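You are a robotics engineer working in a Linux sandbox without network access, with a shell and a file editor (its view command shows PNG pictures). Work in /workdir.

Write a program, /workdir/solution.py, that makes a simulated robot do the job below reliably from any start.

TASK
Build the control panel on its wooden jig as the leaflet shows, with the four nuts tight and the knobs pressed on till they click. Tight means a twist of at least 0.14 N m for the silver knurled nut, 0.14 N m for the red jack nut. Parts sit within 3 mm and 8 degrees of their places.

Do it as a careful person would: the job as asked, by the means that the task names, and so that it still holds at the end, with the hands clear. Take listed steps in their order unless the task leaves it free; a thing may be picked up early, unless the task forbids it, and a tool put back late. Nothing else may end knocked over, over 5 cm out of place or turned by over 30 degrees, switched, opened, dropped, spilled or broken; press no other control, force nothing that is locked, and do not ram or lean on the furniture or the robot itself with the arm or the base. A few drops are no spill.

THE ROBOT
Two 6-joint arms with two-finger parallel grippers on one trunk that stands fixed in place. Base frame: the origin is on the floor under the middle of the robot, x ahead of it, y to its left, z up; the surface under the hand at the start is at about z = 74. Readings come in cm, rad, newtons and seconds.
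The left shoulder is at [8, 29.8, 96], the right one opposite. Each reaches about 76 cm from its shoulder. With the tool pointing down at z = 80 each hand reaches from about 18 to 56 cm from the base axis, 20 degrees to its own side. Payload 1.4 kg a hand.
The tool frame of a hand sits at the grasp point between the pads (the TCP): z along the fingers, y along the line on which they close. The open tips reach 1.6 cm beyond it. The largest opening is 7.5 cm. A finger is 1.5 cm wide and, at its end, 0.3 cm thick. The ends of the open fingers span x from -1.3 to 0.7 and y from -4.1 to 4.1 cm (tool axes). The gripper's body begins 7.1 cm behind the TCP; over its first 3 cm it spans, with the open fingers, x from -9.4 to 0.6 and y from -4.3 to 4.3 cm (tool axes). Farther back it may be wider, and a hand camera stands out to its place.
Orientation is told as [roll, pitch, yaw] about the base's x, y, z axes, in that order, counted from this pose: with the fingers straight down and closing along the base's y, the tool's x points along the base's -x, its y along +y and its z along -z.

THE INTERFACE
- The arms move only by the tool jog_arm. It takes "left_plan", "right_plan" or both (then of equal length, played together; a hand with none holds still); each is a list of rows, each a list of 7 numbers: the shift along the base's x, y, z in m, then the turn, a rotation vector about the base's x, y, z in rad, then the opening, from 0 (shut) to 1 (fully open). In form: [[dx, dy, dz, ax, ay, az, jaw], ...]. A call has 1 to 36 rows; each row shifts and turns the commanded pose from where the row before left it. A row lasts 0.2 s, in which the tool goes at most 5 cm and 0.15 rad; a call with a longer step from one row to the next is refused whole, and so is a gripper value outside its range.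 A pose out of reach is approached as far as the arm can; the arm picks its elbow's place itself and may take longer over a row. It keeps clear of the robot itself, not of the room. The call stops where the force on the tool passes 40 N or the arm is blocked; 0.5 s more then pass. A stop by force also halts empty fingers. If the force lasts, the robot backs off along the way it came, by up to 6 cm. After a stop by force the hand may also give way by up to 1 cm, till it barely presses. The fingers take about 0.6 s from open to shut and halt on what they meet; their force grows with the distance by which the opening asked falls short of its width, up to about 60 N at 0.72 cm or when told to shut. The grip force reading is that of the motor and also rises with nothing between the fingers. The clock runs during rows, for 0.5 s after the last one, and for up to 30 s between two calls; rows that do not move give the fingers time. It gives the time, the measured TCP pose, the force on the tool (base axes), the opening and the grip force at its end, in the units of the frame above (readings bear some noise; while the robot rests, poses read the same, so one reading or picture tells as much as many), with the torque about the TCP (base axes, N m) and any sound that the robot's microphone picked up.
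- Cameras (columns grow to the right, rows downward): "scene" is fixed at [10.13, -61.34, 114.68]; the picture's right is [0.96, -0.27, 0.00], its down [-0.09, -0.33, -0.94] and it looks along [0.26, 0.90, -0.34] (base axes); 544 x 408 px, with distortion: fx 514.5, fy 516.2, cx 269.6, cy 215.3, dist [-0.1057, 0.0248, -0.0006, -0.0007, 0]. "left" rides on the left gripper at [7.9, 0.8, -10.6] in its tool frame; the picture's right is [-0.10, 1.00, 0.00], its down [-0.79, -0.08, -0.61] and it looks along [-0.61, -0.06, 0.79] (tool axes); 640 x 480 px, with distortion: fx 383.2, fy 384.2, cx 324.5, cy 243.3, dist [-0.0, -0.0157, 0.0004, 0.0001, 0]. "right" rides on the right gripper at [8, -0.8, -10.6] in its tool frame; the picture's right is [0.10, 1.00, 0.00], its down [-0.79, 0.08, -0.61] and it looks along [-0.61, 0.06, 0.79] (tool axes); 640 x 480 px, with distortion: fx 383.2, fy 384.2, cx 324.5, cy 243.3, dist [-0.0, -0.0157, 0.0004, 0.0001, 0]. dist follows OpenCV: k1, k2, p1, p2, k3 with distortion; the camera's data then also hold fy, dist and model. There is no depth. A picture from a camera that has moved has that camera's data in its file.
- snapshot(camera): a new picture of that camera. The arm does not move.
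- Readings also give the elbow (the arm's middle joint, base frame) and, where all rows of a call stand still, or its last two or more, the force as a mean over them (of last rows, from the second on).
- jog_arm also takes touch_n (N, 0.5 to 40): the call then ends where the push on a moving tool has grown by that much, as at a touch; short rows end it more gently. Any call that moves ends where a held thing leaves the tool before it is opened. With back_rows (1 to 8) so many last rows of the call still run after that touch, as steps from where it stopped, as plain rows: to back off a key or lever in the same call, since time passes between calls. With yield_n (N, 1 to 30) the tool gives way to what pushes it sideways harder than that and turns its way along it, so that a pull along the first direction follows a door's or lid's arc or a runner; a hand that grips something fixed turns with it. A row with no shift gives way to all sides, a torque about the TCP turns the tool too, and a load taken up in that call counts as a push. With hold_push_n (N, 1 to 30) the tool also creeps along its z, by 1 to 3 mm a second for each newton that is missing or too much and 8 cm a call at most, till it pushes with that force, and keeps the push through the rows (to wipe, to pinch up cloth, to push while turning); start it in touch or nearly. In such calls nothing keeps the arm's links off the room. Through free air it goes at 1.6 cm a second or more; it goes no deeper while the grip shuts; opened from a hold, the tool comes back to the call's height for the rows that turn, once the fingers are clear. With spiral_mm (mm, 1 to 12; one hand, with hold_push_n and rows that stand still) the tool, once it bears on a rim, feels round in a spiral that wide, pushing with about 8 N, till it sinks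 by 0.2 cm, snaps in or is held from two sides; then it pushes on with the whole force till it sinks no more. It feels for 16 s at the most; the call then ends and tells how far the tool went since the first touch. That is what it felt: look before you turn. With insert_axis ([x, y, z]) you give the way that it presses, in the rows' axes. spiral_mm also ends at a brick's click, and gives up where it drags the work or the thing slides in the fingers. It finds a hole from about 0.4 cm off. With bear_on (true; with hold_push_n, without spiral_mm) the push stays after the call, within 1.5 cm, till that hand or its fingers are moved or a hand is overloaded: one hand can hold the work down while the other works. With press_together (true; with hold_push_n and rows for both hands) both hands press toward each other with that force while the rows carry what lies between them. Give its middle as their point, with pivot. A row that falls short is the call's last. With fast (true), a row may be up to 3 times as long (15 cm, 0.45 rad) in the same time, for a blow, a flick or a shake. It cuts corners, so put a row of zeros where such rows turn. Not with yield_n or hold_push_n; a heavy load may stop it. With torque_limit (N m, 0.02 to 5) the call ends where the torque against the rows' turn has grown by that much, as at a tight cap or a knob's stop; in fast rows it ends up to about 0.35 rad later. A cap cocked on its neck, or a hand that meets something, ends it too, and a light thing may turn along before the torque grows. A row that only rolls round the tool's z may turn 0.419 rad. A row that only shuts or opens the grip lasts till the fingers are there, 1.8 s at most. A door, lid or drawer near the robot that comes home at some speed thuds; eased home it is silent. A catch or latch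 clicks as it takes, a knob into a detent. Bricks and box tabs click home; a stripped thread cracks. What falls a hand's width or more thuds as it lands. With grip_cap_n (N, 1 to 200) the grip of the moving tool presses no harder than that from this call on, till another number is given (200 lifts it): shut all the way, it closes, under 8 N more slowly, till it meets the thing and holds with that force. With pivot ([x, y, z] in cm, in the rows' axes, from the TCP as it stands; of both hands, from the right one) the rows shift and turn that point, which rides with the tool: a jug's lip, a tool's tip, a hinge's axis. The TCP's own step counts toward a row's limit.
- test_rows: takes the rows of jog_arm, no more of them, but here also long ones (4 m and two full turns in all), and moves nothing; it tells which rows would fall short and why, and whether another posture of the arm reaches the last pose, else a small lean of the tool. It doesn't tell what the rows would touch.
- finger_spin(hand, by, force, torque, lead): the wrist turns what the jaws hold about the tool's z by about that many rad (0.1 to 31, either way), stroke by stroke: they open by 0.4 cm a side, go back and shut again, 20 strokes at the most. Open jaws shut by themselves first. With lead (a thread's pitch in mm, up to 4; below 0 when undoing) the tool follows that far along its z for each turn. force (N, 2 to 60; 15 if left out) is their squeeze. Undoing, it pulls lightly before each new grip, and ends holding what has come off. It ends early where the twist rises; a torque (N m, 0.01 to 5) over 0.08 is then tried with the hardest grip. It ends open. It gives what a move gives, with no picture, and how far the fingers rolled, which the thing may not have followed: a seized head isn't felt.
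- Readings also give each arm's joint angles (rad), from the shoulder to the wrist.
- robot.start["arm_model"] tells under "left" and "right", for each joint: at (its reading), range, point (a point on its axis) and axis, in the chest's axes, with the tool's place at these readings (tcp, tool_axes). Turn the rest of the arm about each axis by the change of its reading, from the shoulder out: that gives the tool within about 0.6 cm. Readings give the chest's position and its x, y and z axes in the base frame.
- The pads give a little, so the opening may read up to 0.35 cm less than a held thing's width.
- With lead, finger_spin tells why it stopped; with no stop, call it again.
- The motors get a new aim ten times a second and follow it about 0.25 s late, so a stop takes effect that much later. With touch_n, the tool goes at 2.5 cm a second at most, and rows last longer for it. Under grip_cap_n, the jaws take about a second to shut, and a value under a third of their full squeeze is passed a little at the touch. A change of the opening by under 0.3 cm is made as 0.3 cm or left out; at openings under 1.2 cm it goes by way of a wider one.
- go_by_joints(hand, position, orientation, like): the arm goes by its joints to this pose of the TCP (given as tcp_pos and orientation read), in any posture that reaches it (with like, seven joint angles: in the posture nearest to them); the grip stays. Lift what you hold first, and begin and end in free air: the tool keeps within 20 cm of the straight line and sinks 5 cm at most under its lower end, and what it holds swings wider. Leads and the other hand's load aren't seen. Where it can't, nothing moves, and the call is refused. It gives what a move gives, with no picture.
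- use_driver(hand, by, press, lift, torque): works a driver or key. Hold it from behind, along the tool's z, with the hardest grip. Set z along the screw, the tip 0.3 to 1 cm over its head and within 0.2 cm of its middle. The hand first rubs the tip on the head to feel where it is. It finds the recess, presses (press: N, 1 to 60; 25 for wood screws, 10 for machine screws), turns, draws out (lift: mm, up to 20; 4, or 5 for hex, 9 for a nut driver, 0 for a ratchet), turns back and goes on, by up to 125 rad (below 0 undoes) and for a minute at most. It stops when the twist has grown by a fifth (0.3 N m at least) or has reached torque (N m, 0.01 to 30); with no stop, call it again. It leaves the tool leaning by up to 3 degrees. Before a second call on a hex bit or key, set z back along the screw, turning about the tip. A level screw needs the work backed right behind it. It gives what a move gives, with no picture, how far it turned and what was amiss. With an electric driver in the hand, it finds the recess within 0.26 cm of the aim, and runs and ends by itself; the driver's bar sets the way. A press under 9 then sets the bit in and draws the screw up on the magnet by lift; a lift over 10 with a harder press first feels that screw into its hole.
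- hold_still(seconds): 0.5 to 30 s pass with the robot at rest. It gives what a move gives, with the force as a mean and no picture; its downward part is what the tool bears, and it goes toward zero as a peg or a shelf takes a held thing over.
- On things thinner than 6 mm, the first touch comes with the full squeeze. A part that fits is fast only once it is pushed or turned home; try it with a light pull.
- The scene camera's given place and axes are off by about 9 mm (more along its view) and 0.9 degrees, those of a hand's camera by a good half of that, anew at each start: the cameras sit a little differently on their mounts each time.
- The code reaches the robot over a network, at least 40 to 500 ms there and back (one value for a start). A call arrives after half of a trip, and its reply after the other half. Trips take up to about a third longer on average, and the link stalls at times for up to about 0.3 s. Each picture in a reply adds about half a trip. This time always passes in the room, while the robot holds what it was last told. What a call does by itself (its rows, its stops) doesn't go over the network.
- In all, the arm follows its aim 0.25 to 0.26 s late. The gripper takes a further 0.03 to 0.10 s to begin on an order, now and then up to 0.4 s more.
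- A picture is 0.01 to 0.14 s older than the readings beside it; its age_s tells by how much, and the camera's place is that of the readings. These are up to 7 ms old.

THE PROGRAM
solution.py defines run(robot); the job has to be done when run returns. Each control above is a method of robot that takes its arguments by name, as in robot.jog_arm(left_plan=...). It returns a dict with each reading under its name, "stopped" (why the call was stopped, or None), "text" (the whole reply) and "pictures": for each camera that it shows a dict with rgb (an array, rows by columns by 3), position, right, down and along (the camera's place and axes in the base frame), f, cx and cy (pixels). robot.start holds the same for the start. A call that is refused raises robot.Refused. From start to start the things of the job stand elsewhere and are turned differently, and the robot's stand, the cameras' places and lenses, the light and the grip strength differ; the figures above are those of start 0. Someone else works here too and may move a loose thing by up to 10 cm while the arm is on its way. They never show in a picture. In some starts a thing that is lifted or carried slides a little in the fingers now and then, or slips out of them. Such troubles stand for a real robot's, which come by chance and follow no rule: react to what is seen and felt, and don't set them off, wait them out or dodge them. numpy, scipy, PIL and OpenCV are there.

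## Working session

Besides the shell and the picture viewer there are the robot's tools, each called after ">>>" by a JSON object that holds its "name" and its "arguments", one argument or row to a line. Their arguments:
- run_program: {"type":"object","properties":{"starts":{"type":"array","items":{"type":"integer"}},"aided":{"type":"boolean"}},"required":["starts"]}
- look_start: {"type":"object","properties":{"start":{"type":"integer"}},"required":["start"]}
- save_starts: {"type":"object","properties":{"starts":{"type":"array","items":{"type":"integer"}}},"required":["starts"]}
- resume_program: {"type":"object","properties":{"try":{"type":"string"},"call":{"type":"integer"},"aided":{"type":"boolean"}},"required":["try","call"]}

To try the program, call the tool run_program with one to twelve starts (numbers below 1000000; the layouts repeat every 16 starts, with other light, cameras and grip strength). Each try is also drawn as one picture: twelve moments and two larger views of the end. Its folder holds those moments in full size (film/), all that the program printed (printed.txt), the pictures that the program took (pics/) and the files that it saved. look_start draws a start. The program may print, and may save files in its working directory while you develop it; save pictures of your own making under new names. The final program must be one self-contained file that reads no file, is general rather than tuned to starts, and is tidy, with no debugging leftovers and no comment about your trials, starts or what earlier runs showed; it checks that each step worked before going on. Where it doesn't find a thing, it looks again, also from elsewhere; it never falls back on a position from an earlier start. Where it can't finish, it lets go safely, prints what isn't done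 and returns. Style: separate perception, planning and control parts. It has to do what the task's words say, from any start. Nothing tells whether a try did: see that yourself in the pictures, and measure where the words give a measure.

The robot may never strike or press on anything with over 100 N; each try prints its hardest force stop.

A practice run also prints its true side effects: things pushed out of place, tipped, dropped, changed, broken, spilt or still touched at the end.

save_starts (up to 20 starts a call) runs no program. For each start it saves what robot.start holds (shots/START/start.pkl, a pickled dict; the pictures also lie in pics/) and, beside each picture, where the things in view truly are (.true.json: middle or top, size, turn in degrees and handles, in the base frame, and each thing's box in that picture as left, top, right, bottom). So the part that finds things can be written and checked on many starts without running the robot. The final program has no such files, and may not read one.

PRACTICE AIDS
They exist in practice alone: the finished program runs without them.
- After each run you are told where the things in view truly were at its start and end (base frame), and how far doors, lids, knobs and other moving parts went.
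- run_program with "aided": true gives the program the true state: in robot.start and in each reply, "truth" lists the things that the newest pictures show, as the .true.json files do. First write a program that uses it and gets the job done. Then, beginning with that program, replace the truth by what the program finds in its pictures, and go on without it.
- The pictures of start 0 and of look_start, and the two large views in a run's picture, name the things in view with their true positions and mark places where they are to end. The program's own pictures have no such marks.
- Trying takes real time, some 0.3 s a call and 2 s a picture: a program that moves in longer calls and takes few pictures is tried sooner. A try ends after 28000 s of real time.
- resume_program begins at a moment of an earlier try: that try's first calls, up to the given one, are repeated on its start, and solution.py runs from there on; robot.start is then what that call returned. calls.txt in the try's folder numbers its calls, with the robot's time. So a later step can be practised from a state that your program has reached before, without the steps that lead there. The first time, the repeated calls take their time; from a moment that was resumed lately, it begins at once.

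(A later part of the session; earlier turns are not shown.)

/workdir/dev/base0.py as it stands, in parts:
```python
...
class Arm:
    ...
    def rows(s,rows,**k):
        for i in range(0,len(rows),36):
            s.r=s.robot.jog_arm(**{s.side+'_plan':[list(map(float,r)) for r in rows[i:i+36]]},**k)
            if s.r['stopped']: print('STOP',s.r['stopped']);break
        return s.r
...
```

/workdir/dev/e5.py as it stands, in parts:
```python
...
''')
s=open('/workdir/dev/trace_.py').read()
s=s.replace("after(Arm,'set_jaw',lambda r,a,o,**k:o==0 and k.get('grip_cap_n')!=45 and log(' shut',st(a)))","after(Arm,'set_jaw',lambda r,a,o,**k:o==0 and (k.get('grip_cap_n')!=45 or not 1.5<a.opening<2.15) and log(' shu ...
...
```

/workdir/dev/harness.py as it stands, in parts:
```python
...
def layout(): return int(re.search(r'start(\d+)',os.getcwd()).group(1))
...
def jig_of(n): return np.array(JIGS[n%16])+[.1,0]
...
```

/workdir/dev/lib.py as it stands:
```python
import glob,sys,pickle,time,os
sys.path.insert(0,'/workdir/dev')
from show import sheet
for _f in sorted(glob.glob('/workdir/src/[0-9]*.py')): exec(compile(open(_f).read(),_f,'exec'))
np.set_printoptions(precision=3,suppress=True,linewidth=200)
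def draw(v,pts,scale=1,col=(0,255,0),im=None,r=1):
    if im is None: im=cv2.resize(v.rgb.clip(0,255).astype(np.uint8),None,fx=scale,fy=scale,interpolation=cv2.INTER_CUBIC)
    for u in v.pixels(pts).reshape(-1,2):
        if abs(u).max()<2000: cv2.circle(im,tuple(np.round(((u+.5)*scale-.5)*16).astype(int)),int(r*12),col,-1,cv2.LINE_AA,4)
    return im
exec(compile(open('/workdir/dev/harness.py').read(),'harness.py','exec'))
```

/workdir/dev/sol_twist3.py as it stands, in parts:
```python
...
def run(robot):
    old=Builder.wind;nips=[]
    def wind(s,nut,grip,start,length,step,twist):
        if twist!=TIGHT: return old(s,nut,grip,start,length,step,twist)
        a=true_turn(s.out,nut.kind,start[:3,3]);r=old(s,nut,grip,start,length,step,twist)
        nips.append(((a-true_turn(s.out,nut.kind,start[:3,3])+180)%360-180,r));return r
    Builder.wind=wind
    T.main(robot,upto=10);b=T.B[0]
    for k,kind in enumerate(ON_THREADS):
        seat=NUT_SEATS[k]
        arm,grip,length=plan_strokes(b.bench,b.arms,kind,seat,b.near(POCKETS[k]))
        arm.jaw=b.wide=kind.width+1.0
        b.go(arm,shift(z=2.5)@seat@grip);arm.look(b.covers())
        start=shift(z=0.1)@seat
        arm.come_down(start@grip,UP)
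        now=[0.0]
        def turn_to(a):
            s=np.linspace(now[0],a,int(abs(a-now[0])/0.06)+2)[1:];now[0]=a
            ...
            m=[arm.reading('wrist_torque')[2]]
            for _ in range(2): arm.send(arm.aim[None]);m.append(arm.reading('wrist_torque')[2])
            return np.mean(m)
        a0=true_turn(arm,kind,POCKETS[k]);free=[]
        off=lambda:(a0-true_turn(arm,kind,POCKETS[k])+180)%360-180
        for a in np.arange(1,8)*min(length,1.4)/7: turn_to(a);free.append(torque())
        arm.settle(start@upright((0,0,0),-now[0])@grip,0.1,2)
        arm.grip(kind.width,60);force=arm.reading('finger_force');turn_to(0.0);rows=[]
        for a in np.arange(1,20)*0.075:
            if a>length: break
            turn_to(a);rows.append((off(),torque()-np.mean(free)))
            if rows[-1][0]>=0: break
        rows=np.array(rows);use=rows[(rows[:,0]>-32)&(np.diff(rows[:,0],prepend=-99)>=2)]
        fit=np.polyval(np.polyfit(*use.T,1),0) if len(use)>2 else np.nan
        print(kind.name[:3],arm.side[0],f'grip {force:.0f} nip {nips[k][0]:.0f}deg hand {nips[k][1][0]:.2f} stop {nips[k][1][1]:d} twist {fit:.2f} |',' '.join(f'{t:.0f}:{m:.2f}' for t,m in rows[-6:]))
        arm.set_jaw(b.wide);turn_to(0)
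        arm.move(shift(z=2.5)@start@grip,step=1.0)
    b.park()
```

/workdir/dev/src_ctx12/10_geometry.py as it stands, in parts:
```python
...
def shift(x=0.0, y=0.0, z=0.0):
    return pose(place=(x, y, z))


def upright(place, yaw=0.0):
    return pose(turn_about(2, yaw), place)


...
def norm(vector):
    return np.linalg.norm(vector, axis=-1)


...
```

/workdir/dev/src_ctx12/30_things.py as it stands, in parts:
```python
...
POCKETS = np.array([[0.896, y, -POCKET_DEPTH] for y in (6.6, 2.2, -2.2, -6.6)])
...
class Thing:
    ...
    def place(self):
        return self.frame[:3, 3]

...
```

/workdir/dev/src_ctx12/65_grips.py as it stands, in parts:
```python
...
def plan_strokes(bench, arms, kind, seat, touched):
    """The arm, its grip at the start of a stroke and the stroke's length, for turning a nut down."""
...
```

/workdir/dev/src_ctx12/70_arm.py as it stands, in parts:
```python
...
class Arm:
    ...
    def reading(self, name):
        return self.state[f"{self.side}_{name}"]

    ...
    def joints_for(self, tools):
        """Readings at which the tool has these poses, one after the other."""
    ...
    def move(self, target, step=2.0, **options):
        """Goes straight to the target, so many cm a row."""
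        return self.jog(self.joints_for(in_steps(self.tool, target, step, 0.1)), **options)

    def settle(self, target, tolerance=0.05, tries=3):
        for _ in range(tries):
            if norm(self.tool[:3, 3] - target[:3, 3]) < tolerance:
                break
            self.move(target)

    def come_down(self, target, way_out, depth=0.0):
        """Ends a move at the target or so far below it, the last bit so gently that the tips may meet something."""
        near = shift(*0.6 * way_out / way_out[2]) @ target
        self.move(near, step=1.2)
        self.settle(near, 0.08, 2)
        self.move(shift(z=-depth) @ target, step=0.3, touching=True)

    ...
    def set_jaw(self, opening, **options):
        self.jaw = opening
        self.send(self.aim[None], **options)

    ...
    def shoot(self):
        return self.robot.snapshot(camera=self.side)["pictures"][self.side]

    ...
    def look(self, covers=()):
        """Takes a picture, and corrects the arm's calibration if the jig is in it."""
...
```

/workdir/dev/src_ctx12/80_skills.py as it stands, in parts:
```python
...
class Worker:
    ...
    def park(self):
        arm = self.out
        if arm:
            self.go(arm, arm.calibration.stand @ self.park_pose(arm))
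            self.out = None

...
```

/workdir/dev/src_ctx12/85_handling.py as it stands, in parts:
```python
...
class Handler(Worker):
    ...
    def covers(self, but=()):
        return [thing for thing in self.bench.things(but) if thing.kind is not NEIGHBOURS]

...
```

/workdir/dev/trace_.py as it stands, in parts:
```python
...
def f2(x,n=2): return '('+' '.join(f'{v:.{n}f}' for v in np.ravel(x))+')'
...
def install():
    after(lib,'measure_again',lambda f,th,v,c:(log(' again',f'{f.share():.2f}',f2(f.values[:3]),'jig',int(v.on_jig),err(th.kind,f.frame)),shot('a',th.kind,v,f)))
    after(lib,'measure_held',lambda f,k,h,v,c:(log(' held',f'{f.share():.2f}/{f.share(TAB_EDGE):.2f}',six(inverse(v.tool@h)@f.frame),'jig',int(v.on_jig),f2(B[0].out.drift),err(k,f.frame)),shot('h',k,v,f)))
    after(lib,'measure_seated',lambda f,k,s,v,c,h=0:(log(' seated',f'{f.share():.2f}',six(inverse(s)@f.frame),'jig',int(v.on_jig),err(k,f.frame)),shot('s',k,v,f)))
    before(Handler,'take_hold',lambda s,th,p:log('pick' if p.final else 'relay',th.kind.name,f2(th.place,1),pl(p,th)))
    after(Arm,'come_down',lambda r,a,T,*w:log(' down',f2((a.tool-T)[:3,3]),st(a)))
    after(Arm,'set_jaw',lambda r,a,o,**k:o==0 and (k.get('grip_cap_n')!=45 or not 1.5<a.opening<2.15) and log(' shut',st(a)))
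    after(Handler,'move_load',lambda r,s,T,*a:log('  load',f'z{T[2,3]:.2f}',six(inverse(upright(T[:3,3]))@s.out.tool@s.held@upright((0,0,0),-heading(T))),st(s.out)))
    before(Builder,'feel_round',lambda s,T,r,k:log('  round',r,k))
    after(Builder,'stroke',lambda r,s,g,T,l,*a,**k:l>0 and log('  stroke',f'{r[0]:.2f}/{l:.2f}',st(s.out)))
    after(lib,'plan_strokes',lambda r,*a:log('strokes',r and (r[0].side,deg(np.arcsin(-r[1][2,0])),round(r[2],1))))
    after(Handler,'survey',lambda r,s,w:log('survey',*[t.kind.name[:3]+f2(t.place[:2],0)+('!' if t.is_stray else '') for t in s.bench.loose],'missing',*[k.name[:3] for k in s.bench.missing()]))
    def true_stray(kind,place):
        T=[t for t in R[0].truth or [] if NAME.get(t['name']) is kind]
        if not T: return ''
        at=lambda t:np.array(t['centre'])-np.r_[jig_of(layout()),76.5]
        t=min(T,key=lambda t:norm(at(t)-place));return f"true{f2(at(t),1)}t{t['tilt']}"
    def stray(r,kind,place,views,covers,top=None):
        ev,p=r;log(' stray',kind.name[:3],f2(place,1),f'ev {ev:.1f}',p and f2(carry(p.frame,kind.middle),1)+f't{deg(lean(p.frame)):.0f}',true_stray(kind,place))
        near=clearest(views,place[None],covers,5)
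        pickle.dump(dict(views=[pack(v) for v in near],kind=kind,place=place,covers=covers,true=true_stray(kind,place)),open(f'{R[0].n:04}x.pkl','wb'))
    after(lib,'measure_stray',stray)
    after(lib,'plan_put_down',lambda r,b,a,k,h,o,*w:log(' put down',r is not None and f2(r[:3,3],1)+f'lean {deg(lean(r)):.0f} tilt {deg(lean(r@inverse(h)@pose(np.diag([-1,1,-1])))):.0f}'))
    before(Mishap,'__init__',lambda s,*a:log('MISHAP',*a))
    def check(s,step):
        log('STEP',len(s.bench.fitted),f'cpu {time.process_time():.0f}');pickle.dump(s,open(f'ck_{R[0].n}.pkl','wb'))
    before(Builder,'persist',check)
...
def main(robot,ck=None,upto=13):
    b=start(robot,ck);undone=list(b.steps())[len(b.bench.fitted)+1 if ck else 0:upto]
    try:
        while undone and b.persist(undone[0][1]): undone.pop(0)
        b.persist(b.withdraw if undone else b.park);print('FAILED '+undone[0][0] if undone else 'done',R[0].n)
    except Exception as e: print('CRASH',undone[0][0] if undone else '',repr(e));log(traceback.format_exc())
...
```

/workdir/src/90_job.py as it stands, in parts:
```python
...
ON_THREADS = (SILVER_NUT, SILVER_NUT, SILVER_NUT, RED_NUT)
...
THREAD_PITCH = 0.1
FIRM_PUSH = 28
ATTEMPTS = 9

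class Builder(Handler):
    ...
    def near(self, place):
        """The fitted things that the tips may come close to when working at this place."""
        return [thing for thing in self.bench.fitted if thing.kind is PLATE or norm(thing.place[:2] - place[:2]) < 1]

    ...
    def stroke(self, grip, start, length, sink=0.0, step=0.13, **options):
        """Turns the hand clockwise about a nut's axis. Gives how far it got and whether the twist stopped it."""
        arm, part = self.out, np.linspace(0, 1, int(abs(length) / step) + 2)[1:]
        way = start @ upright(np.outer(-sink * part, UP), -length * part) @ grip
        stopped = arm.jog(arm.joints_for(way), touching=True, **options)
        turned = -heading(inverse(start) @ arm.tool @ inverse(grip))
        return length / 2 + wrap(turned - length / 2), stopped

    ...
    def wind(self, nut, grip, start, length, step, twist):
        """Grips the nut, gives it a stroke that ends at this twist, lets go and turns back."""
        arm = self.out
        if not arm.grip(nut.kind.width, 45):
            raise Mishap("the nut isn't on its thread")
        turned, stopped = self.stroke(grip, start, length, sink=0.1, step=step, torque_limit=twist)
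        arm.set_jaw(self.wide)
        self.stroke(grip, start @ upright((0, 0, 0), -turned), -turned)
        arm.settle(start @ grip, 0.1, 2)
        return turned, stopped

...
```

```bash
cd /workdir && cat > dev/sol_twist4.py <<'EOF'
# development only: how far each kind of last stroke truly turns a snug nut
import sys; sys.path.insert(0,'/workdir/dev')
import trace_ as T
from trace_ import *
CK='/workdir/runs/067_start611/ck_629.pkl'
PLANS=[[(45,.06,0),(60,.06,0),(200,.06,0),(200,.02,0),(200,.1,1),(200,.1,1)],
       [(45,.1,1),(60,.1,1),(200,.06,0),(200,.06,0),(200,.13,0),(200,.1,1)],
       [(200,.06,0),(200,.06,0),(200,.06,0),(200,.02,0),(200,.1,1),(200,.1,1)]]
def true_turn(arm,kind,place):
    arm.shoot()
    at=lambda t:np.array(t['centre'])-np.r_[jig_of(layout()),76.5]
    c=[t for t in T.R[0].truth if NAME.get(t['name']) is kind and norm(at(t)[:2]-place[:2])<1]
    return c[0]['yaw'] if c else np.nan
def run(robot):
    b=T.start(robot,CK)
    for k,plans in enumerate(PLANS):
        kind=ON_THREADS[k];seat=NUT_SEATS[k]
        arm,grip,length=plan_strokes(b.bench,b.arms,kind,seat,b.near(POCKETS[k]))
        arm.jaw=b.wide=kind.width+1.0
        b.go(arm,shift(z=2.5)@seat@grip);arm.look(b.covers())
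        start=shift(z=0.1)@seat
        arm.come_down(start@grip,UP)
        a0=true_turn(arm,kind,POCKETS[k]);print('nut',k,arm.side)
        for cap,step,pauses in plans:
            arm.grip(kind.width,cap);f0=arm.reading('finger_force');o0=arm.opening;ms=[]
            if pauses:
                for a in np.arange(1,13)*step:
                    arm.jog(arm.joints_for((start@upright((0,0,0),-a)@grip)[None]),touching=True);ms.append(f'{arm.reading("wrist_torque")[2]:.2f}/{arm.opening:.2f}')
                turned=1.2
            else: turned,_=b.stroke(grip,start,1.2 if step>.03 else .7,sink=.1,step=step)
            f1=arm.reading('finger_force');F=arm.force
            arm.set_jaw(b.wide);b.stroke(grip,start@upright((0,0,0),-turned),-turned);arm.settle(start@grip,0.1,2)
            print(f'  cap {cap} step {step} pauses {pauses} grip {f0:.0f}->{f1:.0f} o {o0:.2f} F{f2(F,0)} total {(a0-true_turn(arm,kind,POCKETS[k])+180)%360-180:.0f}',*ms)
        arm.move(shift(z=2.5)@start@grip,step=1.0)
    b.park()
EOF
cp dev/sol_twist4.py solution.py; sed -n 139,160p runs/067_start611/log.txt; grep -n "NUT = \|_NUT =" -A3 src/30_things.py
```

```text
[456] strokes ('right', np.float64(0.0), np.float64(3.3))
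[462]  down (-0.06 -0.09 0.06) F(0 0 -0) M0.02 o2.62
[464]   stroke 3.31/3.32 F(2 1 2) M0.05 o1.68
[470]   stroke 3.31/3.32 F(-2 0 3) M0.05 o1.62
[476]   stroke 3.31/3.32 F(1 0 4) M0.02 o1.66
[482]   stroke 3.31/3.32 F(1 -1 1) M0.02 o1.68
[486]   stroke 3.31/3.32 F(1 0 2) M0.04 o1.68
[490]   stroke 3.31/3.32 F(1 0 -0) M0.01 o1.62
[494]   stroke 3.30/3.32 F(1 0 0) M0.00 o1.66
[498]   stroke 3.31/3.32 F(1 1 1) M0.07 o1.68
[502]   stroke 3.30/3.32 F(2 -1 3) M0.06 o1.68
[508]   stroke 3.31/3.32 F(2 -1 3) M0.03 o1.62
[514]   stroke 3.30/3.32 F(2 1 3) M0.10 o1.64
[520] STOP stopped in row 8 (right hand): the torque grew by the amount asked; the commanded pose is now the measured one
[520]   stroke 0.87/3.32 F(2 2 3) M-0.01 o1.62
[525] STOP stopped in row 7 (right hand): the torque grew by the amount asked; the commanded pose is now the measured one
[525]   stroke 0.32/1.20 F(2 2 2) M0.02 o1.64
[531] STOP stopped in row 8 (right hand): the torque grew by the amount asked; the commanded pose is now the measured one
[531]   stroke 0.33/1.20 F(1 1 2) M0.02 o1.64
[538]   stroke 1.17/1.20 F(2 1 3) M0.20 o1.68
[545]  seated 0.72 (0.00 -0.09 0.11)(2 0 -0) jig 1 err(0.1 0.0 0.1)
[545] STEP 8 cpu 36
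96:SILVER_NUT = Kind("silver nut", (Solid(0.85, 0, 0.8),), ((0.85, 0), (0.85, 0.8), (0.467, 0.8)), 0.85, 0.8)
97:RED_NUT = Kind("red nut", (Solid(1.05, 0, 0.8),), ((1.05, 0), (1.05, 0.8), (0.463, 0.8)), 1.05, 0.8)
98-KNOB = Kind("knob", (Solid(1.34, 0, 0.2), Solid(0.96, 0.45, 1.8)), ((1.346, 0), (0.711, 1.89)), 0.96, 1.9)
99-PLATE_HOLES = np.array([[0.0, y, 0.0] for y in (6.6, 2.2, -2.2, -6.6)])
100-PLATE_THICKNESS = 0.2
```

>>> {"name": "resume_program", "arguments": {
  "try": "067_start611",
  "call": 629,
  "aided": true
}}

```text
start 611: the program ran to its end; ended at 1618 s after 216 calls; force stops 0; side effects: none; picture: runs/068_start611/film.png
truly, at the start (base frame, cm): large volume potentiometer middle [52.7, 6.1, 75.8], turned 16.0 degrees; large volume potentiometer middle [33.6, 7.1, 75.8], turned -55.0 degrees; blue tone potentiometer middle [58.9, -7.8, 75.8], turned 53.0 degrees; black jack socket middle [47.4, -23.5, 75.0], turned -172.0 degrees; tapered control panel middle [35.9, -14.7, 74.7], turned -85.0 degrees; silver knurled nut middle [28.7, 0.8, 74.4], turned -7.0 degrees; silver knurled nut middle [27.8, -22.6, 74.4], turned 11.0 degrees; silver knurled nut middle [52.3, -6.4, 74.4], turned -44.0 degrees; red jack nut middle [33.8, -1.7, 74.4], turned -20.0 degrees; black skirted knob middle [51.3, -1.2, 74.9], turned -22.0 degrees; black skirted knob middle [28.1, -27.9, 74.9], turned -126.0 degrees; black skirted knob middle [47.7, -30.2, 74.9], turned -158.0 degrees; steel pole piece middle [37.0, -38.0, 75.8], turned -90.0 degrees; steel pole piece middle [41.0, -38.0, 75.8], turned -90.0 degrees; steel pole piece middle [45.0, -38.0, 75.8], turned -90.0 degrees; steel pole piece middle [37.0, -42.0, 75.8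], turned -90.0 degrees
truly, at the end (base frame, cm): large volume potentiometer middle [43.5, -7.8, 77.7], turned -93.0 degrees; large volume potentiometer middle [43.5, -3.4, 77.7], turned -93.0 degrees; blue tone potentiometer middle [43.4, -12.2, 77.7], turned -93.0 degrees; black jack socket middle [43.3, -16.6, 76.9], turned -93.0 degrees; tapered control panel middle [44.0, -10.0, 77.4], turned -90.0 degrees; silver knurled nut middle [44.0, -3.5, 77.9], turned -54.0 degrees; silver knurled nut middle [44.0, -7.9, 77.9], turned -15.0 degrees; silver knurled nut middle [44.0, -12.3, 77.9], turned 49.0 degrees; red jack nut middle [43.9, -16.7, 77.9], turned -78.0 degrees; black skirted knob middle [51.3, -1.2, 74.9], turned -22.0 degrees; black skirted knob middle [28.1, -27.9, 74.9], turned -126.0 degrees; black skirted knob middle [47.7, -30.2, 74.9], turned -158.0 degrees; steel pole piece middle [37.0, -42.0, 75.8], turned -90.0 degrees; steel pole piece middle [37.0, -38.0, 75.8], turned -90.0 degrees; steel pole piece middle [41.0, -42.0, 75.8], turned -90.0 degrees; steel pole piece middle [41.0, -38.0, 75.8], turned -90.0 degrees
nut 0 right
  cap 45 step 0.06 pauses 0 grip 38->38 o 1.68 F(-1 -3 2) total 2
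  cap 60 step 0.06 pauses 0 grip 53->53 o 1.68 F(-1 -2 1) total 13
  cap 200 step 0.06 pauses 0 grip 53->53 o 1.66 F(-1 -2 0) total 14
  cap 200 step 0.02 pauses 0 grip 52->53 o 1.66 F(2 2 4) total 15
  cap 200 step 0.1 pauses 1 grip 53->53 o 1.66 F(-2 -1 -1) total 16 0.33/1.68 0.24/1.68 0.07/1.66 0.04/1.64 0.15/1.62 0.34/1.62 0.34/1.66 0.29/1.68 0.17/1.68 0.10/1.66 0.09/1.62 0.30/1.62
  cap 200 step 0.1 pauses 1 grip 53->53 o 1.64 F(4 2 3) total 18 0.34/1.66 0.24/1.68 0.18/1.68 0.08/1.64 0.14/1.62 0.30/1.62 0.34/1.64 0.38/1.68 0.24/1.68 0.16/1.66 0.08/1.64 0.28/1.62
nut 1 right
  cap 45 step 0.1 pauses 1 grip 38->38 o 1.68 F(-1 -2 -0) total 1 0.01/1.64 0.07/1.62 0.20/1.64 0.25/1.66 0.19/1.68 0.20/1.68 0.08/1.66 0.09/1.64 0.15/1.62 0.24/1.64 0.26/1.68 0.14/1.68
  cap 60 step 0.1 pauses 1 grip 53->53 o 1.68 F(-2 -1 0) total 11 0.07/1.66 0.05/1.62 0.26/1.62 0.34/1.62 0.41/1.64 0.34/1.66 0.31/1.68 0.17/1.68 0.09/1.64 0.09/1.62 0.32/1.62 0.40/1.64
  cap 200 step 0.06 pauses 0 grip 53->54 o 1.66 F(-2 -1 0) total 12
  cap 200 step 0.06 pauses 0 grip 53->53 o 1.68 F(0 -0 -0) total 13
  cap 200 step 0.13 pauses 0 grip 53->53 o 1.66 F(3 2 1) total 14
  cap 200 step 0.1 pauses 1 grip 53->53 o 1.66 F(-2 -1 -2) total 15 0.30/1.68 0.20/1.68 0.10/1.66 0.08/1.64 0.29/1.62 0.39/1.64 0.36/1.66 0.24/1.68 0.16/1.68 0.07/1.64 0.10/1.62 0.33/1.62
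nut 2 right
  cap 200 step 0.06 pauses 0 grip 53->53 o 1.68 F(-1 -0 3) total 12
  cap 200 step 0.06 pauses 0 grip 52->54 o 1.64 F(1 1 4) total 13
  cap 200 step 0.06 pauses 0 grip 53->53 o 1.64 F(2 0 1) total 14
  cap 200 step 0.02 pauses 0 grip 53->53 o 1.64 F(-2 0 3) total 15
  cap 200 step 0.1 pauses 1 grip 53->53 o 1.64 F(-0 0 0) total 17 0.30/1.64 0.31/1.68 0.23/1.68 0.16/1.66 0.08/1.64 0.18/1.62 0.32/1.64 0.36/1.66 0.30/1.68 0.19/1.68 0.06/1.64 0.13/1.62
  cap 200 step 0.1 pauses 1 grip 53->53 o 1.62 F(-2 -2 0) total 18 0.37/1.64 0.39/1.66 0.24/1.68 0.13/1.68 0.10/1.64 0.18/1.62 0.42/1.62 0.38/1.64 0.30/1.68 0.17/1.68 0.10/1.66 0.09/1.62
```

```bash
cd /workdir && python - <<'EOF'
p='/workdir/src/90_job.py';s=open(p).read()
def rep(a,b):
    global s
    assert s.count(a)==1,a
    s=s.replace(a,b)
rep("if not arm.grip(nut.kind.width, 45):","if not arm.grip(nut.kind.width, HARDEST_GRIP):")
rep("FIRM_PUSH = 28\n","HARDEST_GRIP, FIRM_PUSH = 60, 28\n")
open(p,'w').write(s)
p='/workdir/dev/sol_twist3.py';s=open(p).read()
rep("    for k,kind in enumerate(ON_THREADS):\n","    for k,kind in enumerate(ON_THREADS if len(b.bench.fitted)==9 else []):\n")
rep("np.arange(1,20)*0.075","np.arange(1,28)*0.075")
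rep("rows[:,0]>-32","rows[:,0]>-20")
rep("if rows[-1][0]>=0: break","if rows[-1][0]>=-1: break")
rep("rows[-6:]))","use[-4:]))")
open(p,'w').write(s)
p='/workdir/dev/trace_.py';s=open(p).read()
rep("k.get('grip_cap_n')!=45 or","k.get('grip_cap_n')!=60 or")
open(p,'w').write(s)
EOF
cp dev/sol_twist3.py solution.py
```

```text
(no output)
```

>>> {"name": "run_program", "arguments": {
  "starts": [623,611,616,598,625,626,628,633],
  "aided": true
}}

```text
start 623: the program ran to its end; ended at 1891 s after 1105 calls; force stops 0; side effects: none; picture: runs/069_start623/film.png
truly, at the start (base frame, cm): large volume potentiometer middle [26.6, 16.2, 75.8], turned 27.0 degrees; large volume potentiometer middle [34.8, 18.0, 75.8], turned -22.0 degrees; black jack socket middle [45.4, 13.2, 75.0], turned 140.0 degrees; tapered control panel middle [18.9, 11.7, 74.9], turned -80.0 degrees; silver knurled nut middle [35.0, -13.1, 74.4], turned -174.0 degrees; silver knurled nut middle [27.3, 0.0, 74.4], turned 28.0 degrees; silver knurled nut middle [27.1, 9.8, 74.4], turned 132.0 degrees; red jack nut middle [39.9, 9.7, 74.4], turned 133.0 degrees; black skirted knob middle [44.0, -10.5, 74.9], turned -76.0 degrees; black skirted knob middle [41.7, -3.7, 74.9], turned 47.0 degrees; black skirted knob middle [32.1, -7.7, 74.9], turned -84.0 degrees; steel pole piece middle [31.0, -23.0, 75.8], turned -90.0 degrees; steel pole piece middle [35.0, -23.0, 75.8], turned -90.0 degrees; steel pole piece middle [27.0, -23.0, 75.8], turned -90.0 degrees; steel pole piece middle [39.0, -23.0, 75.8], turned -90.0 degrees; steel pole piece middle [31.0, -27.0, 75.8], turned -90.0 degrees
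truly, at the end (base frame, cm): large volume potentiometer middle [33.4, 7.2, 77.7], turned -93.0 degrees; blue tone potentiometer middle [33.4, 2.8, 77.7], turned -91.0 degrees; black jack socket middle [33.3, -1.6, 77.0], turned -94.0 degrees; tapered control panel middle [34.0, 4.9, 77.4], turned -90.0 degrees; silver knurled nut middle [34.0, 2.8, 78.0], turned 170.0 degrees; silver knurled nut middle [34.1, 11.5, 77.9], turned 163.0 degrees; silver knurled nut middle [34.0, 7.2, 77.9], turned -21.0 degrees; red jack nut middle [34.0, -1.7, 78.0], turned 120.0 degrees; black skirted knob middle [44.0, -10.5, 74.9], turned -76.0 degrees; black skirted knob middle [41.7, -3.7, 74.9], turned 47.0 degrees; black skirted knob middle [32.1, -7.7, 74.9], turned -84.0 degrees; green pickup base middle [21.3, -40.5, 76.2], turned -90.0 degrees; short spreader middle [36.0, 50.8, 76.4], turned 0.0 degrees; steel pole piece middle [27.0, -27.0, 75.8], turned -90.0 degrees; steel pole piece middle [31.0, -27.0, 75.8], turned -90.0 degrees; grey bar magnet middle [27.5, -56.5, 74.4], turned -90.0 degrees
Mishap: the volume potentiometer is no longer where it was
Mishap: stopped in row 30 (left hand): the held thing left the tool; the commanded pose is now the measured one
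done 681
sil l grip 50 nip 9deg hand 0.18 stop 1 twist 0.28 | -11:0.15 -8:0.20 -4:0.26 -1:0.27
sil l grip 50 nip 8deg hand 0.26 stop 1 twist 0.26 | -11:0.16 -8:0.18 -4:0.22 -1:0.27
sil l grip 50 nip 8deg hand 0.51 stop 1 twist 0.27 | -11:0.17 -7:0.21 -4:0.26 -1:0.26
red l grip 50 nip 8deg hand 0.15 stop 1 twist 0.30 | -13:0.20 -9:0.22 -5:0.25 -1:0.30

start 611: the program ran to its end; ended at 1891 s after 1153 calls; force stops 0; side effects: none; picture: runs/069_start611/film.png
truly, at the start (base frame, cm): large volume potentiometer middle [52.7, 6.1, 75.8], turned 16.0 degrees; large volume potentiometer middle [33.6, 7.1, 75.8], turned -55.0 degrees; blue tone potentiometer middle [58.9, -7.8, 75.8], turned 53.0 degrees; black jack socket middle [47.4, -23.5, 75.0], turned -172.0 degrees; tapered control panel middle [35.9, -14.7, 74.7], turned -85.0 degrees; silver knurled nut middle [28.7, 0.8, 74.4], turned -7.0 degrees; silver knurled nut middle [27.8, -22.6, 74.4], turned 11.0 degrees; silver knurled nut middle [52.3, -6.4, 74.4], turned -44.0 degrees; red jack nut middle [33.8, -1.7, 74.4], turned -20.0 degrees; black skirted knob middle [51.3, -1.2, 74.9], turned -22.0 degrees; black skirted knob middle [28.1, -27.9, 74.9], turned -126.0 degrees; black skirted knob middle [47.7, -30.2, 74.9], turned -158.0 degrees; steel pole piece middle [37.0, -38.0, 75.8], turned -90.0 degrees; steel pole piece middle [41.0, -38.0, 75.8], turned -90.0 degrees; steel pole piece middle [45.0, -38.0, 75.8], turned -90.0 degrees; steel pole piece middle [37.0, -42.0, 75.8], turned -90.0 degrees
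truly, at the end (base frame, cm): large volume potentiometer middle [43.5, -7.8, 77.7], turned -93.0 degrees; large volume potentiometer middle [43.5, -3.4, 77.7], turned -93.0 degrees; blue tone potentiometer middle [43.4, -12.2, 77.7], turned -93.0 degrees; black jack socket middle [43.3, -16.6, 77.0], turned -94.0 degrees; tapered control panel middle [44.0, -10.1, 77.4], turned -90.0 degrees; silver knurled nut middle [44.0, -12.3, 77.9], turned -35.0 degrees; silver knurled nut middle [44.0, -7.8, 77.9], turned -7.0 degrees; silver knurled nut middle [44.0, -3.5, 77.9], turned -32.0 degrees; red jack nut middle [44.0, -16.7, 77.9], turned -41.0 degrees; black skirted knob middle [51.3, -1.2, 74.9], turned -22.0 degrees; black skirted knob middle [28.1, -27.9, 74.9], turned -126.0 degrees; black skirted knob middle [47.7, -30.2, 74.9], turned -158.0 degrees; steel pole piece middle [37.0, -42.0, 75.8], turned -90.0 degrees; steel pole piece middle [37.0, -38.0, 75.8], turned -90.0 degrees; steel pole piece middle [41.0, -42.0, 75.8], turned -90.0 degrees; steel pole piece middle [41.0, -38.0, 75.8], turned -90.0 degrees
Mishap: the volume potentiometer is no longer where it was
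done 682
sil r grip 52 nip 7deg hand 0.22 stop 1 twist 0.31 | -10:0.19 -7:0.22 -3:0.28 0:0.32
sil r grip 53 nip 10deg hand 0.38 stop 1 twist 0.29 | -8:0.21 -5:0.23 -2:0.26 1:0.32
sil r grip 53 nip 8deg hand 0.24 stop 1 twist 0.29 | -8:0.26 -5:0.21 -2:0.26 1:0.31
red r grip 53 nip 7deg hand 0.12 stop 1 twist 0.32 | -12:0.22 -7:0.23 -3:0.33 0:0.31

start 616: the program ran to its end; ended at 2038 s after 1078 calls; force stops 0; side effects: none; picture: runs/069_start616/film.png
truly, at the start (base frame, cm): large volume potentiometer middle [43.5, 8.6, 75.8], turned 128.0 degrees; large volume potentiometer middle [51.1, 0.6, 75.8], turned -91.0 degrees; blue tone potentiometer middle [51.4, -8.5, 75.8], turned 172.0 degrees; black jack socket middle [35.6, 3.1, 75.0], turned -85.0 degrees; tapered control panel middle [28.5, -9.0, 74.8], turned -82.0 degrees; silver knurled nut middle [39.7, -20.5, 74.4], turned -70.0 degrees; silver knurled nut middle [56.8, -20.6, 74.4], turned 145.0 degrees; silver knurled nut middle [32.1, -31.2, 74.4], turned 98.0 degrees; red jack nut middle [35.6, -14.0, 74.4], turned 154.0 degrees; black skirted knob middle [37.8, -8.2, 74.9], turned -171.0 degrees; black skirted knob middle [57.3, -13.9, 74.9], turned 172.0 degrees; black skirted knob middle [48.0, -27.3, 74.9], turned 163.0 degrees; steel pole piece middle [37.0, -33.0, 75.8], turned -90.0 degrees; steel pole piece middle [41.0, -33.0, 75.8], turned -90.0 degrees; steel pole piece middle [45.0, -33.0, 75.8], turned -90.0 degrees; steel pole piece middle [37.0, -37.0, 75.8], turned -90.0 degrees
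truly, at the end (base frame, cm): large volume potentiometer middle [43.4, 1.6, 77.7], turned -92.0 degrees; large volume potentiometer middle [43.4, -2.8, 77.7], turned -93.0 degrees; blue tone potentiometer middle [43.4, -7.2, 77.7], turned -93.0 degrees; black jack socket middle [43.3, -11.6, 76.9], turned -93.0 degrees; tapered control panel middle [43.9, -5.0, 77.4], turned -90.0 degrees; silver knurled nut middle [44.0, 1.5, 77.9], turned -45.0 degrees; silver knurled nut middle [43.9, -2.9, 77.9], turned 171.0 degrees; silver knurled nut middle [44.0, -7.3, 77.9], turned 150.0 degrees; red jack nut middle [43.9, -11.7, 77.9], turned 163.0 degrees; black skirted knob middle [37.8, -8.2, 74.9], turned -171.0 degrees; black skirted knob middle [57.3, -13.9, 74.9], turned 172.0 degrees; black skirted knob middle [48.0, -27.3, 74.9], turned 163.0 degrees; green pickup base middle [31.3, -50.5, 76.2], turned -90.0 degrees; steel pole piece middle [37.0, -37.0, 75.8], turned -90.0 degrees; steel pole piece middle [37.0, -33.0, 75.8], turned -90.0 degrees; steel pole piece middle [41.0, -37.0, 75.8], turned -90.0 degrees
Mishap: stopped in row 9 (left hand): the held thing left the tool; the commanded pose is now the measured one
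done 662
sil l grip 54 nip 10deg hand 0.51 stop 1 twist 0.30 | -10:0.19 -7:0.22 -3:0.28 0:0.31
sil r grip 54 nip 11deg hand 0.59 stop 1 twist 0.29 | -10:0.19 -6:0.23 -3:0.29 0:0.28
sil r grip 54 nip 9deg hand 0.34 stop 1 twist 0.27 | -9:0.18 -6:0.23 -2:0.27 1:0.26
red r grip 54 nip 11deg hand 0.50 stop 1 twist 0.31 | -11:0.21 -7:0.25 -3:0.28 1:0.32

start 598: the program ran to its end; ended at 2089 s after 1111 calls; force stops 0; side effects: none; picture: runs/069_start598/film.png
truly, at the start (base frame, cm): large volume potentiometer middle [59.1, 9.4, 75.8], turned 139.0 degrees; large volume potentiometer middle [35.9, 20.3, 75.8], turned -171.0 degrees; blue tone potentiometer middle [60.1, -4.4, 75.8], turned -53.0 degrees; black jack socket middle [48.4, 12.0, 75.0], turned 140.0 degrees; tapered control panel middle [37.0, 0.0, 75.1], turned -90.0 degrees; silver knurled nut middle [42.0, -9.6, 74.4], turned -102.0 degrees; silver knurled nut middle [33.1, -4.0, 74.4], turned 34.0 degrees; silver knurled nut middle [41.5, -21.7, 74.4], turned -137.0 degrees; red jack nut middle [53.5, 8.6, 74.4], turned -150.0 degrees; black skirted knob middle [54.3, -4.3, 74.9], turned -75.0 degrees; black skirted knob middle [40.8, -14.9, 74.9], turned 73.0 degrees; black skirted knob middle [56.4, -13.5, 74.9], turned -35.0 degrees; steel pole piece middle [42.0, -28.0, 75.8], turned -90.0 degrees; steel pole piece middle [46.0, -28.0, 75.8], turned -90.0 degrees; steel pole piece middle [42.0, -32.0, 75.8], turned -90.0 degrees; steel pole piece middle [46.0, -32.0, 75.8], turned -90.0 degrees
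truly, at the end (base frame, cm): large volume potentiometer middle [48.4, 2.2, 77.7], turned -92.0 degrees; large volume potentiometer middle [48.4, 6.6, 77.7], turned -93.0 degrees; blue tone potentiometer middle [48.4, -2.2, 77.7], turned -93.0 degrees; black jack socket middle [48.3, -6.6, 76.9], turned -93.0 degrees; tapered control panel middle [49.0, -0.1, 77.4], turned -90.0 degrees; silver knurled nut middle [48.9, 2.2, 77.9], turned -64.0 degrees; silver knurled nut middle [49.0, 6.5, 77.9], turned -47.0 degrees; silver knurled nut middle [49.0, -2.3, 77.9], turned -112.0 degrees; red jack nut middle [48.9, -6.7, 77.9], turned 150.0 degrees; black skirted knob middle [54.3, -4.3, 74.9], turned -75.0 degrees; black skirted knob middle [40.8, -14.9, 74.9], turned 73.0 degrees; black skirted knob middle [56.4, -13.5, 74.9], turned -35.0 degrees; green pickup base middle [36.3, -45.5, 76.2], turned -90.0 degrees; steel pole piece middle [42.0, -32.0, 75.8], turned -90.0 degrees; steel pole piece middle [42.0, -28.0, 75.8], turned -90.0 degrees; short spreader middle [51.0, 45.8, 76.4], turned 0.0 degrees
done 649
sil l grip 50 nip 9deg hand 0.71 stop 1 twist 0.28 | -9:0.19 -6:0.21 -3:0.23 0:0.30
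sil l grip 50 nip 10deg hand 0.38 stop 1 twist 0.29 | -10:0.21 -6:0.21 -3:0.28 0:0.28
sil r grip 50 nip 8deg hand 0.33 stop 1 twist 0.29 | -9:0.20 -5:0.24 -2:0.27 1:0.31
red r grip 50 nip 10deg hand 0.16 stop 1 twist 0.33 | -13:0.23 -9:0.24 -5:0.30 -1:0.31

start 625: the program ran to its end; ended at 1771 s after 1006 calls; force stops 0; side effects: none; picture: runs/069_start625/film.png
truly, at the start (base frame, cm): large volume potentiometer middle [28.6, 19.2, 75.8], turned -40.0 degrees; large volume potentiometer middle [47.6, 23.7, 75.8], turned 153.0 degrees; blue tone potentiometer middle [45.4, 4.2, 75.8], turned 82.0 degrees; black jack socket middle [48.5, 17.4, 75.0], turned 115.0 degrees; tapered control panel middle [27.1, 2.8, 75.1], turned -91.0 degrees; silver knurled nut middle [38.4, -9.8, 74.4], turned -130.0 degrees; silver knurled nut middle [43.5, -10.1, 74.4], turned 166.0 degrees; silver knurled nut middle [49.4, -16.4, 74.4], turned 10.0 degrees; red jack nut middle [52.6, 2.4, 74.4], turned 45.0 degrees; black skirted knob middle [47.2, -2.0, 74.9], turned 159.0 degrees; black skirted knob middle [41.2, 22.4, 74.9], turned -114.0 degrees; black skirted knob middle [50.1, 10.8, 74.9], turned 34.0 degrees; steel pole piece middle [32.0, -23.0, 75.8], turned -90.0 degrees; steel pole piece middle [36.0, -23.0, 75.8], turned -90.0 degrees; steel pole piece middle [32.0, -27.0, 75.8], turned -90.0 degrees; steel pole piece middle [40.0, -23.0, 75.8], turned -90.0 degrees
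truly, at the end (base frame, cm): large volume potentiometer middle [38.5, 11.6, 77.7], turned -93.0 degrees; large volume potentiometer middle [38.5, 7.2, 77.7], turned -92.0 degrees; blue tone potentiometer middle [38.4, 2.8, 77.7], turned -93.0 degrees; black jack socket middle [38.3, -1.6, 77.0], turned -93.0 degrees; tapered control panel middle [39.0, 4.9, 77.5], turned -90.0 degrees; silver knurled nut middle [39.1, 11.6, 77.9], turned -3.0 degrees; silver knurled nut middle [39.0, 7.2, 78.0], turned -107.0 degrees; silver knurled nut middle [39.0, 2.8, 78.0], turned 11.0 degrees; red jack nut middle [38.9, -1.6, 78.0], turned 26.0 degrees; black skirted knob middle [47.2, -2.0, 74.9], turned 159.0 degrees; black skirted knob middle [41.2, 22.4, 74.9], turned -114.0 degrees; black skirted knob middle [50.1, 10.8, 74.9], turned 34.0 degrees; green pickup base middle [26.3, -40.5, 76.2], turned -90.0 degrees; steel pole piece middle [32.0, -27.0, 75.8], turned -90.0 degrees; steel pole piece middle [36.0, -27.0, 75.8], turned -90.0 degrees; short spreader middle [41.0, 50.8, 76.4], turned 0.0 degrees
done 596
sil l grip 50 nip 11deg hand 0.54 stop 1 twist 0.27 | -9:0.19 -6:0.21 -2:0.25 0:0.28
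sil l grip 50 nip 6deg hand 0.51 stop 1 twist 0.26 | -12:0.17 -8:0.23 -5:0.21 -1:0.24
sil l grip 50 nip 9deg hand 0.70 stop 1 twist 0.29 | -8:0.22 -5:0.25 -2:0.27 2:0.31
red r grip 50 nip 8deg hand 0.15 stop 1 twist 0.32 | -13:0.18 -9:0.27 -5:0.25 -1:0.31

start 626: the program ran to its end; ended at 1685 s after 1053 calls; force stops 0; side effects: none; picture: runs/069_start626/film.png
truly, at the start (base frame, cm): large volume potentiometer middle [54.8, 14.0, 75.8], turned 125.0 degrees; large volume potentiometer middle [39.3, 18.9, 75.8], turned 161.0 degrees; blue tone potentiometer middle [49.4, 23.5, 75.8], turned -155.0 degrees; black jack socket middle [49.1, 13.2, 75.0], turned -8.0 degrees; tapered control panel middle [32.0, 5.0, 75.1], turned -90.0 degrees; silver knurled nut middle [26.6, -4.0, 74.4], turned -92.0 degrees; silver knurled nut middle [48.7, -10.1, 74.4], turned -16.0 degrees; silver knurled nut middle [47.2, 18.7, 74.4], turned -70.0 degrees; red jack nut middle [37.9, 5.5, 74.4], turned 40.0 degrees; black skirted knob middle [52.3, -0.6, 74.9], turned 54.0 degrees; black skirted knob middle [32.6, 17.3, 74.9], turned -179.0 degrees; black skirted knob middle [57.6, 6.3, 74.9], turned -93.0 degrees; steel pole piece middle [37.0, -23.0, 75.8], turned -90.0 degrees; steel pole piece middle [41.0, -23.0, 75.8], turned -90.0 degrees; steel pole piece middle [37.0, -27.0, 75.8], turned -90.0 degrees; steel pole piece middle [45.0, -23.0, 75.8], turned -90.0 degrees
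truly, at the end (base frame, cm): large volume potentiometer middle [43.5, 11.6, 77.7], turned -91.0 degrees; large volume potentiometer middle [43.4, 7.2, 77.7], turned -93.0 degrees; blue tone potentiometer middle [43.4, 2.8, 77.7], turned -91.0 degrees; black jack socket middle [43.3, -1.6, 76.9], turned -94.0 degrees; tapered control panel middle [44.0, 4.9, 77.4], turned -90.0 degrees; silver knurled nut middle [44.0, 2.8, 77.9], turned -30.0 degrees; silver knurled nut middle [44.0, 7.1, 77.9], turned 0.0 degrees; silver knurled nut middle [44.0, 11.6, 77.9], turned -66.0 degrees; red jack nut middle [43.9, -1.7, 77.9], turned -72.0 degrees; black skirted knob middle [52.3, -0.6, 74.9], turned 54.0 degrees; black skirted knob middle [32.6, 17.3, 74.9], turned -179.0 degrees; black skirted knob middle [57.6, 6.3, 74.9], turned -93.0 degrees; green pickup base middle [31.3, -40.5, 76.2], turned -90.0 degrees; grey bar magnet middle [32.5, -56.5, 74.4], turned -90.0 degrees; steel pole piece middle [37.0, -27.0, 75.8], turned -90.0 degrees; grey bar magnet middle [37.5, -56.5, 74.4], turned -90.0 degrees
Mishap: the volume potentiometer is no longer where it was
done 624
sil l grip 54 nip 11deg hand 0.54 stop 1 twist 0.31 | -9:0.23 -5:0.25 -2:0.29 2:0.33
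sil l grip 54 nip 12deg hand 0.45 stop 1 twist 0.30 | -11:0.17 -7:0.24 -4:0.27 0:0.32
sil l grip 54 nip 10deg hand 0.35 stop 1 twist 0.31 | -10:0.20 -6:0.25 -2:0.29 1:0.33
red r grip 54 nip 7deg hand 0.13 stop 1 twist 0.30 | -10:0.21 -6:0.25 -2:0.28 2:0.32

start 628: the program ran to its end; ended at 1726 s after 1087 calls; force stops 0; side effects: none; picture: runs/069_start628/film.png
truly, at the start (base frame, cm): large volume potentiometer middle [54.8, 8.5, 75.8], turned 37.0 degrees; large volume potentiometer middle [53.0, -2.3, 75.8], turned 115.0 degrees; blue tone potentiometer middle [26.1, 12.2, 75.8], turned 53.0 degrees; black jack socket middle [46.3, 8.0, 75.0], turned 94.0 degrees; tapered control panel middle [27.0, -5.0, 75.1], turned -90.0 degrees; silver knurled nut middle [26.6, -29.3, 74.4], turned -9.0 degrees; silver knurled nut middle [37.4, 8.3, 74.4], turned 117.0 degrees; silver knurled nut middle [33.0, -13.0, 74.4], turned 169.0 degrees; red jack nut middle [26.3, -17.1, 74.4], turned 23.0 degrees; black skirted knob middle [48.4, -12.2, 74.9], turned -22.0 degrees; black skirted knob middle [45.6, -17.7, 74.9], turned -170.0 degrees; black skirted knob middle [32.7, -4.6, 74.9], turned 137.0 degrees; steel pole piece middle [32.0, -33.0, 75.8], turned -90.0 degrees; steel pole piece middle [36.0, -33.0, 75.8], turned -90.0 degrees; steel pole piece middle [40.0, -33.0, 75.8], turned -90.0 degrees; steel pole piece middle [44.0, -33.0, 75.8], turned -90.0 degrees
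truly, at the end (base frame, cm): large volume potentiometer middle [38.4, 1.6, 77.7], turned -93.0 degrees; large volume potentiometer middle [38.4, -2.8, 77.7], turned -93.0 degrees; blue tone potentiometer middle [38.4, -7.2, 77.7], turned -93.0 degrees; black jack socket middle [38.3, -11.6, 77.0], turned -93.0 degrees; tapered control panel middle [39.0, -5.0, 77.4], turned -90.0 degrees; silver knurled nut middle [38.9, -2.9, 77.9], turned 68.0 degrees; silver knurled nut middle [39.0, 1.5, 77.9], turned 110.0 degrees; silver knurled nut middle [39.0, -7.3, 77.9], turned 114.0 degrees; red jack nut middle [39.0, -11.7, 77.9], turned 2.0 degrees; black skirted knob middle [48.4, -12.2, 74.9], turned -22.0 degrees; black skirted knob middle [45.6, -17.7, 74.9], turned -170.0 degrees; black skirted knob middle [32.7, -4.6, 74.9], turned 137.0 degrees; steel pole piece middle [32.0, -37.0, 75.8], turned -90.0 degrees; green pickup base middle [26.3, -50.5, 76.2], turned -90.0 degrees; steel pole piece middle [32.0, -33.0, 75.8], turned -90.0 degrees; steel pole piece middle [36.0, -37.0, 75.8], turned -90.0 degrees
Mishap: the jack socket is no longer where it was
done 658
sil l grip 57 nip 8deg hand 0.46 stop 1 twist 0.30 | -9:0.21 -6:0.24 -2:0.25 1:0.33
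sil r grip 57 nip 8deg hand 0.51 stop 1 twist 0.30 | -8:0.22 -5:0.27 -2:0.32 2:0.30
sil r grip 57 nip 10deg hand 0.33 stop 1 twist 0.31 | -10:0.22 -6:0.25 -3:0.28 0:0.32
red r grip 57 nip 10deg hand 0.16 stop 1 twist 0.34 | -10:0.26 -6:0.31 -2:0.33 2:0.36

start 633: the program ran to its end; ended at 1720 s after 1032 calls; force stops 0; side effects: none; picture: runs/069_start633/film.png
truly, at the start (base frame, cm): large volume potentiometer middle [50.8, -2.0, 75.8], turned -89.0 degrees; large volume potentiometer middle [40.4, 12.7, 75.8], turned 138.0 degrees; blue tone potentiometer middle [28.2, 14.3, 75.8], turned 147.0 degrees; black jack socket middle [45.5, 9.3, 75.0], turned -20.0 degrees; tapered control panel middle [27.2, -1.5, 75.1], turned -92.0 degrees; silver knurled nut middle [38.9, -20.2, 74.4], turned 52.0 degrees; silver knurled nut middle [22.3, -25.6, 74.4], turned 153.0 degrees; silver knurled nut middle [44.0, -1.5, 74.4], turned -7.0 degrees; red jack nut middle [34.1, -16.5, 74.4], turned -115.0 degrees; black skirted knob middle [52.8, 4.8, 74.9], turned 130.0 degrees; black skirted knob middle [45.2, -25.7, 74.9], turned -68.0 degrees; black skirted knob middle [44.2, -17.2, 74.9], turned -105.0 degrees; steel pole piece middle [32.0, -33.0, 75.8], turned -90.0 degrees; steel pole piece middle [36.0, -33.0, 75.8], turned -90.0 degrees; steel pole piece middle [40.0, -33.0, 75.8], turned -90.0 degrees; steel pole piece middle [32.0, -37.0, 75.8], turned -90.0 degrees
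truly, at the end (base frame, cm): large volume potentiometer middle [38.4, 1.6, 77.7], turned -93.0 degrees; large volume potentiometer middle [38.4, -2.8, 77.7], turned -93.0 degrees; blue tone potentiometer middle [38.4, -7.2, 77.7], turned -93.0 degrees; black jack socket middle [38.3, -11.6, 77.0], turned -93.0 degrees; tapered control panel middle [39.0, -5.1, 77.4], turned -90.0 degrees; silver knurled nut middle [39.0, 1.5, 77.9], turned 99.0 degrees; silver knurled nut middle [39.0, -7.3, 77.9], turned -171.0 degrees; silver knurled nut middle [38.9, -2.9, 77.9], turned 50.0 degrees; red jack nut middle [39.0, -11.7, 77.9], turned 5.0 degrees; black skirted knob middle [52.8, 4.8, 74.9], turned 130.0 degrees; black skirted knob middle [45.2, -25.7, 74.9], turned -68.0 degrees; black skirted knob middle [44.2, -17.2, 74.9], turned -105.0 degrees; steel pole piece middle [32.0, -37.0, 75.8], turned -90.0 degrees; green pickup base middle [26.3, -50.5, 76.2], turned -90.0 degrees; steel pole piece middle [32.0, -33.0, 75.8], turned -90.0 degrees; steel pole piece middle [36.0, -37.0, 75.8], turned -90.0 degrees
done 597
sil l grip 50 nip 8deg hand 0.46 stop 1 twist 0.26 | -9:0.18 -5:0.21 -2:0.25 1:0.28
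sil r grip 50 nip 9deg hand 0.18 stop 1 twist 0.31 | -10:0.23 -6:0.30 -3:0.26 1:0.31
sil r grip 51 nip 10deg hand 0.30 stop 1 twist 0.29 | -11:0.17 -8:0.20 -4:0.23 -1:0.31
red r grip 50 nip 9deg hand 0.15 stop 1 twist 0.31 | -13:0.19 -9:0.22 -5:0.27 -1:0.32
```

```bash
cd /workdir && cat > solution.py <<'EOF'
import sys; sys.path.insert(0,'/workdir/dev')
import trace_ as T
def run(robot): T.main(robot,ck='/workdir/runs/067_start623/ck_197.pkl',upto=6)
EOF
```

```text
(no output)
```

>>> {"name": "resume_program", "arguments": {
  "try": "067_start623",
  "call": 197,
  "aided": true
}}

```text
start 623: the program ran to its end; ended at 575 s after 81 calls; force stops 0; side effects: none; picture: runs/070_start623/film.png
truly, at the start (base frame, cm): large volume potentiometer middle [26.6, 16.2, 75.8], turned 27.0 degrees; large volume potentiometer middle [34.8, 18.0, 75.8], turned -22.0 degrees; black jack socket middle [45.4, 13.2, 75.0], turned 140.0 degrees; tapered control panel middle [18.9, 11.7, 74.9], turned -80.0 degrees; silver knurled nut middle [35.0, -13.1, 74.4], turned -174.0 degrees; silver knurled nut middle [27.3, 0.0, 74.4], turned 28.0 degrees; silver knurled nut middle [27.1, 9.8, 74.4], turned 132.0 degrees; red jack nut middle [39.9, 9.7, 74.4], turned 133.0 degrees; black skirted knob middle [44.0, -10.5, 74.9], turned -76.0 degrees; black skirted knob middle [41.7, -3.7, 74.9], turned 47.0 degrees; black skirted knob middle [32.1, -7.7, 74.9], turned -84.0 degrees; steel pole piece middle [31.0, -23.0, 75.8], turned -90.0 degrees; steel pole piece middle [35.0, -23.0, 75.8], turned -90.0 degrees; steel pole piece middle [27.0, -23.0, 75.8], turned -90.0 degrees; steel pole piece middle [39.0, -23.0, 75.8], turned -90.0 degrees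; steel pole piece middle [31.0, -27.0, 75.8], turned -90.0 degrees
truly, at the end (base frame, cm): large volume potentiometer middle [33.4, 7.2, 77.7], turned -90.0 degrees; large volume potentiometer middle [33.5, 11.6, 77.7], turned -90.0 degrees; blue tone potentiometer middle [33.4, 2.8, 77.7], turned -90.0 degrees; black jack socket middle [33.3, -1.6, 76.9], turned -90.0 degrees; tapered control panel middle [34.0, 5.0, 77.4], turned -90.0 degrees; silver knurled nut middle [35.0, -13.1, 74.4], turned -174.0 degrees; silver knurled nut middle [27.3, 0.0, 74.4], turned 28.0 degrees; silver knurled nut middle [27.1, 9.8, 74.4], turned 132.0 degrees; red jack nut middle [39.9, 9.7, 74.4], turned 133.0 degrees; black skirted knob middle [44.0, -10.5, 74.9], turned -76.0 degrees; black skirted knob middle [41.7, -3.7, 74.9], turned 47.0 degrees; black skirted knob middle [32.1, -7.7, 74.9], turned -84.0 degrees; green pickup base middle [21.3, -40.5, 76.2], turned -90.0 degrees; short spreader middle [36.0, 50.8, 76.4], turned 0.0 degrees; steel pole piece middle [27.0, -27.0, 75.8], turned -90.0 degrees; steel pole piece middle [31.0, -27.0, 75.8], turned -90.0 degrees
Mishap: stopped in row 2 (left hand): the held thing left the tool; the commanded pose is now the measured one
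done 278
```

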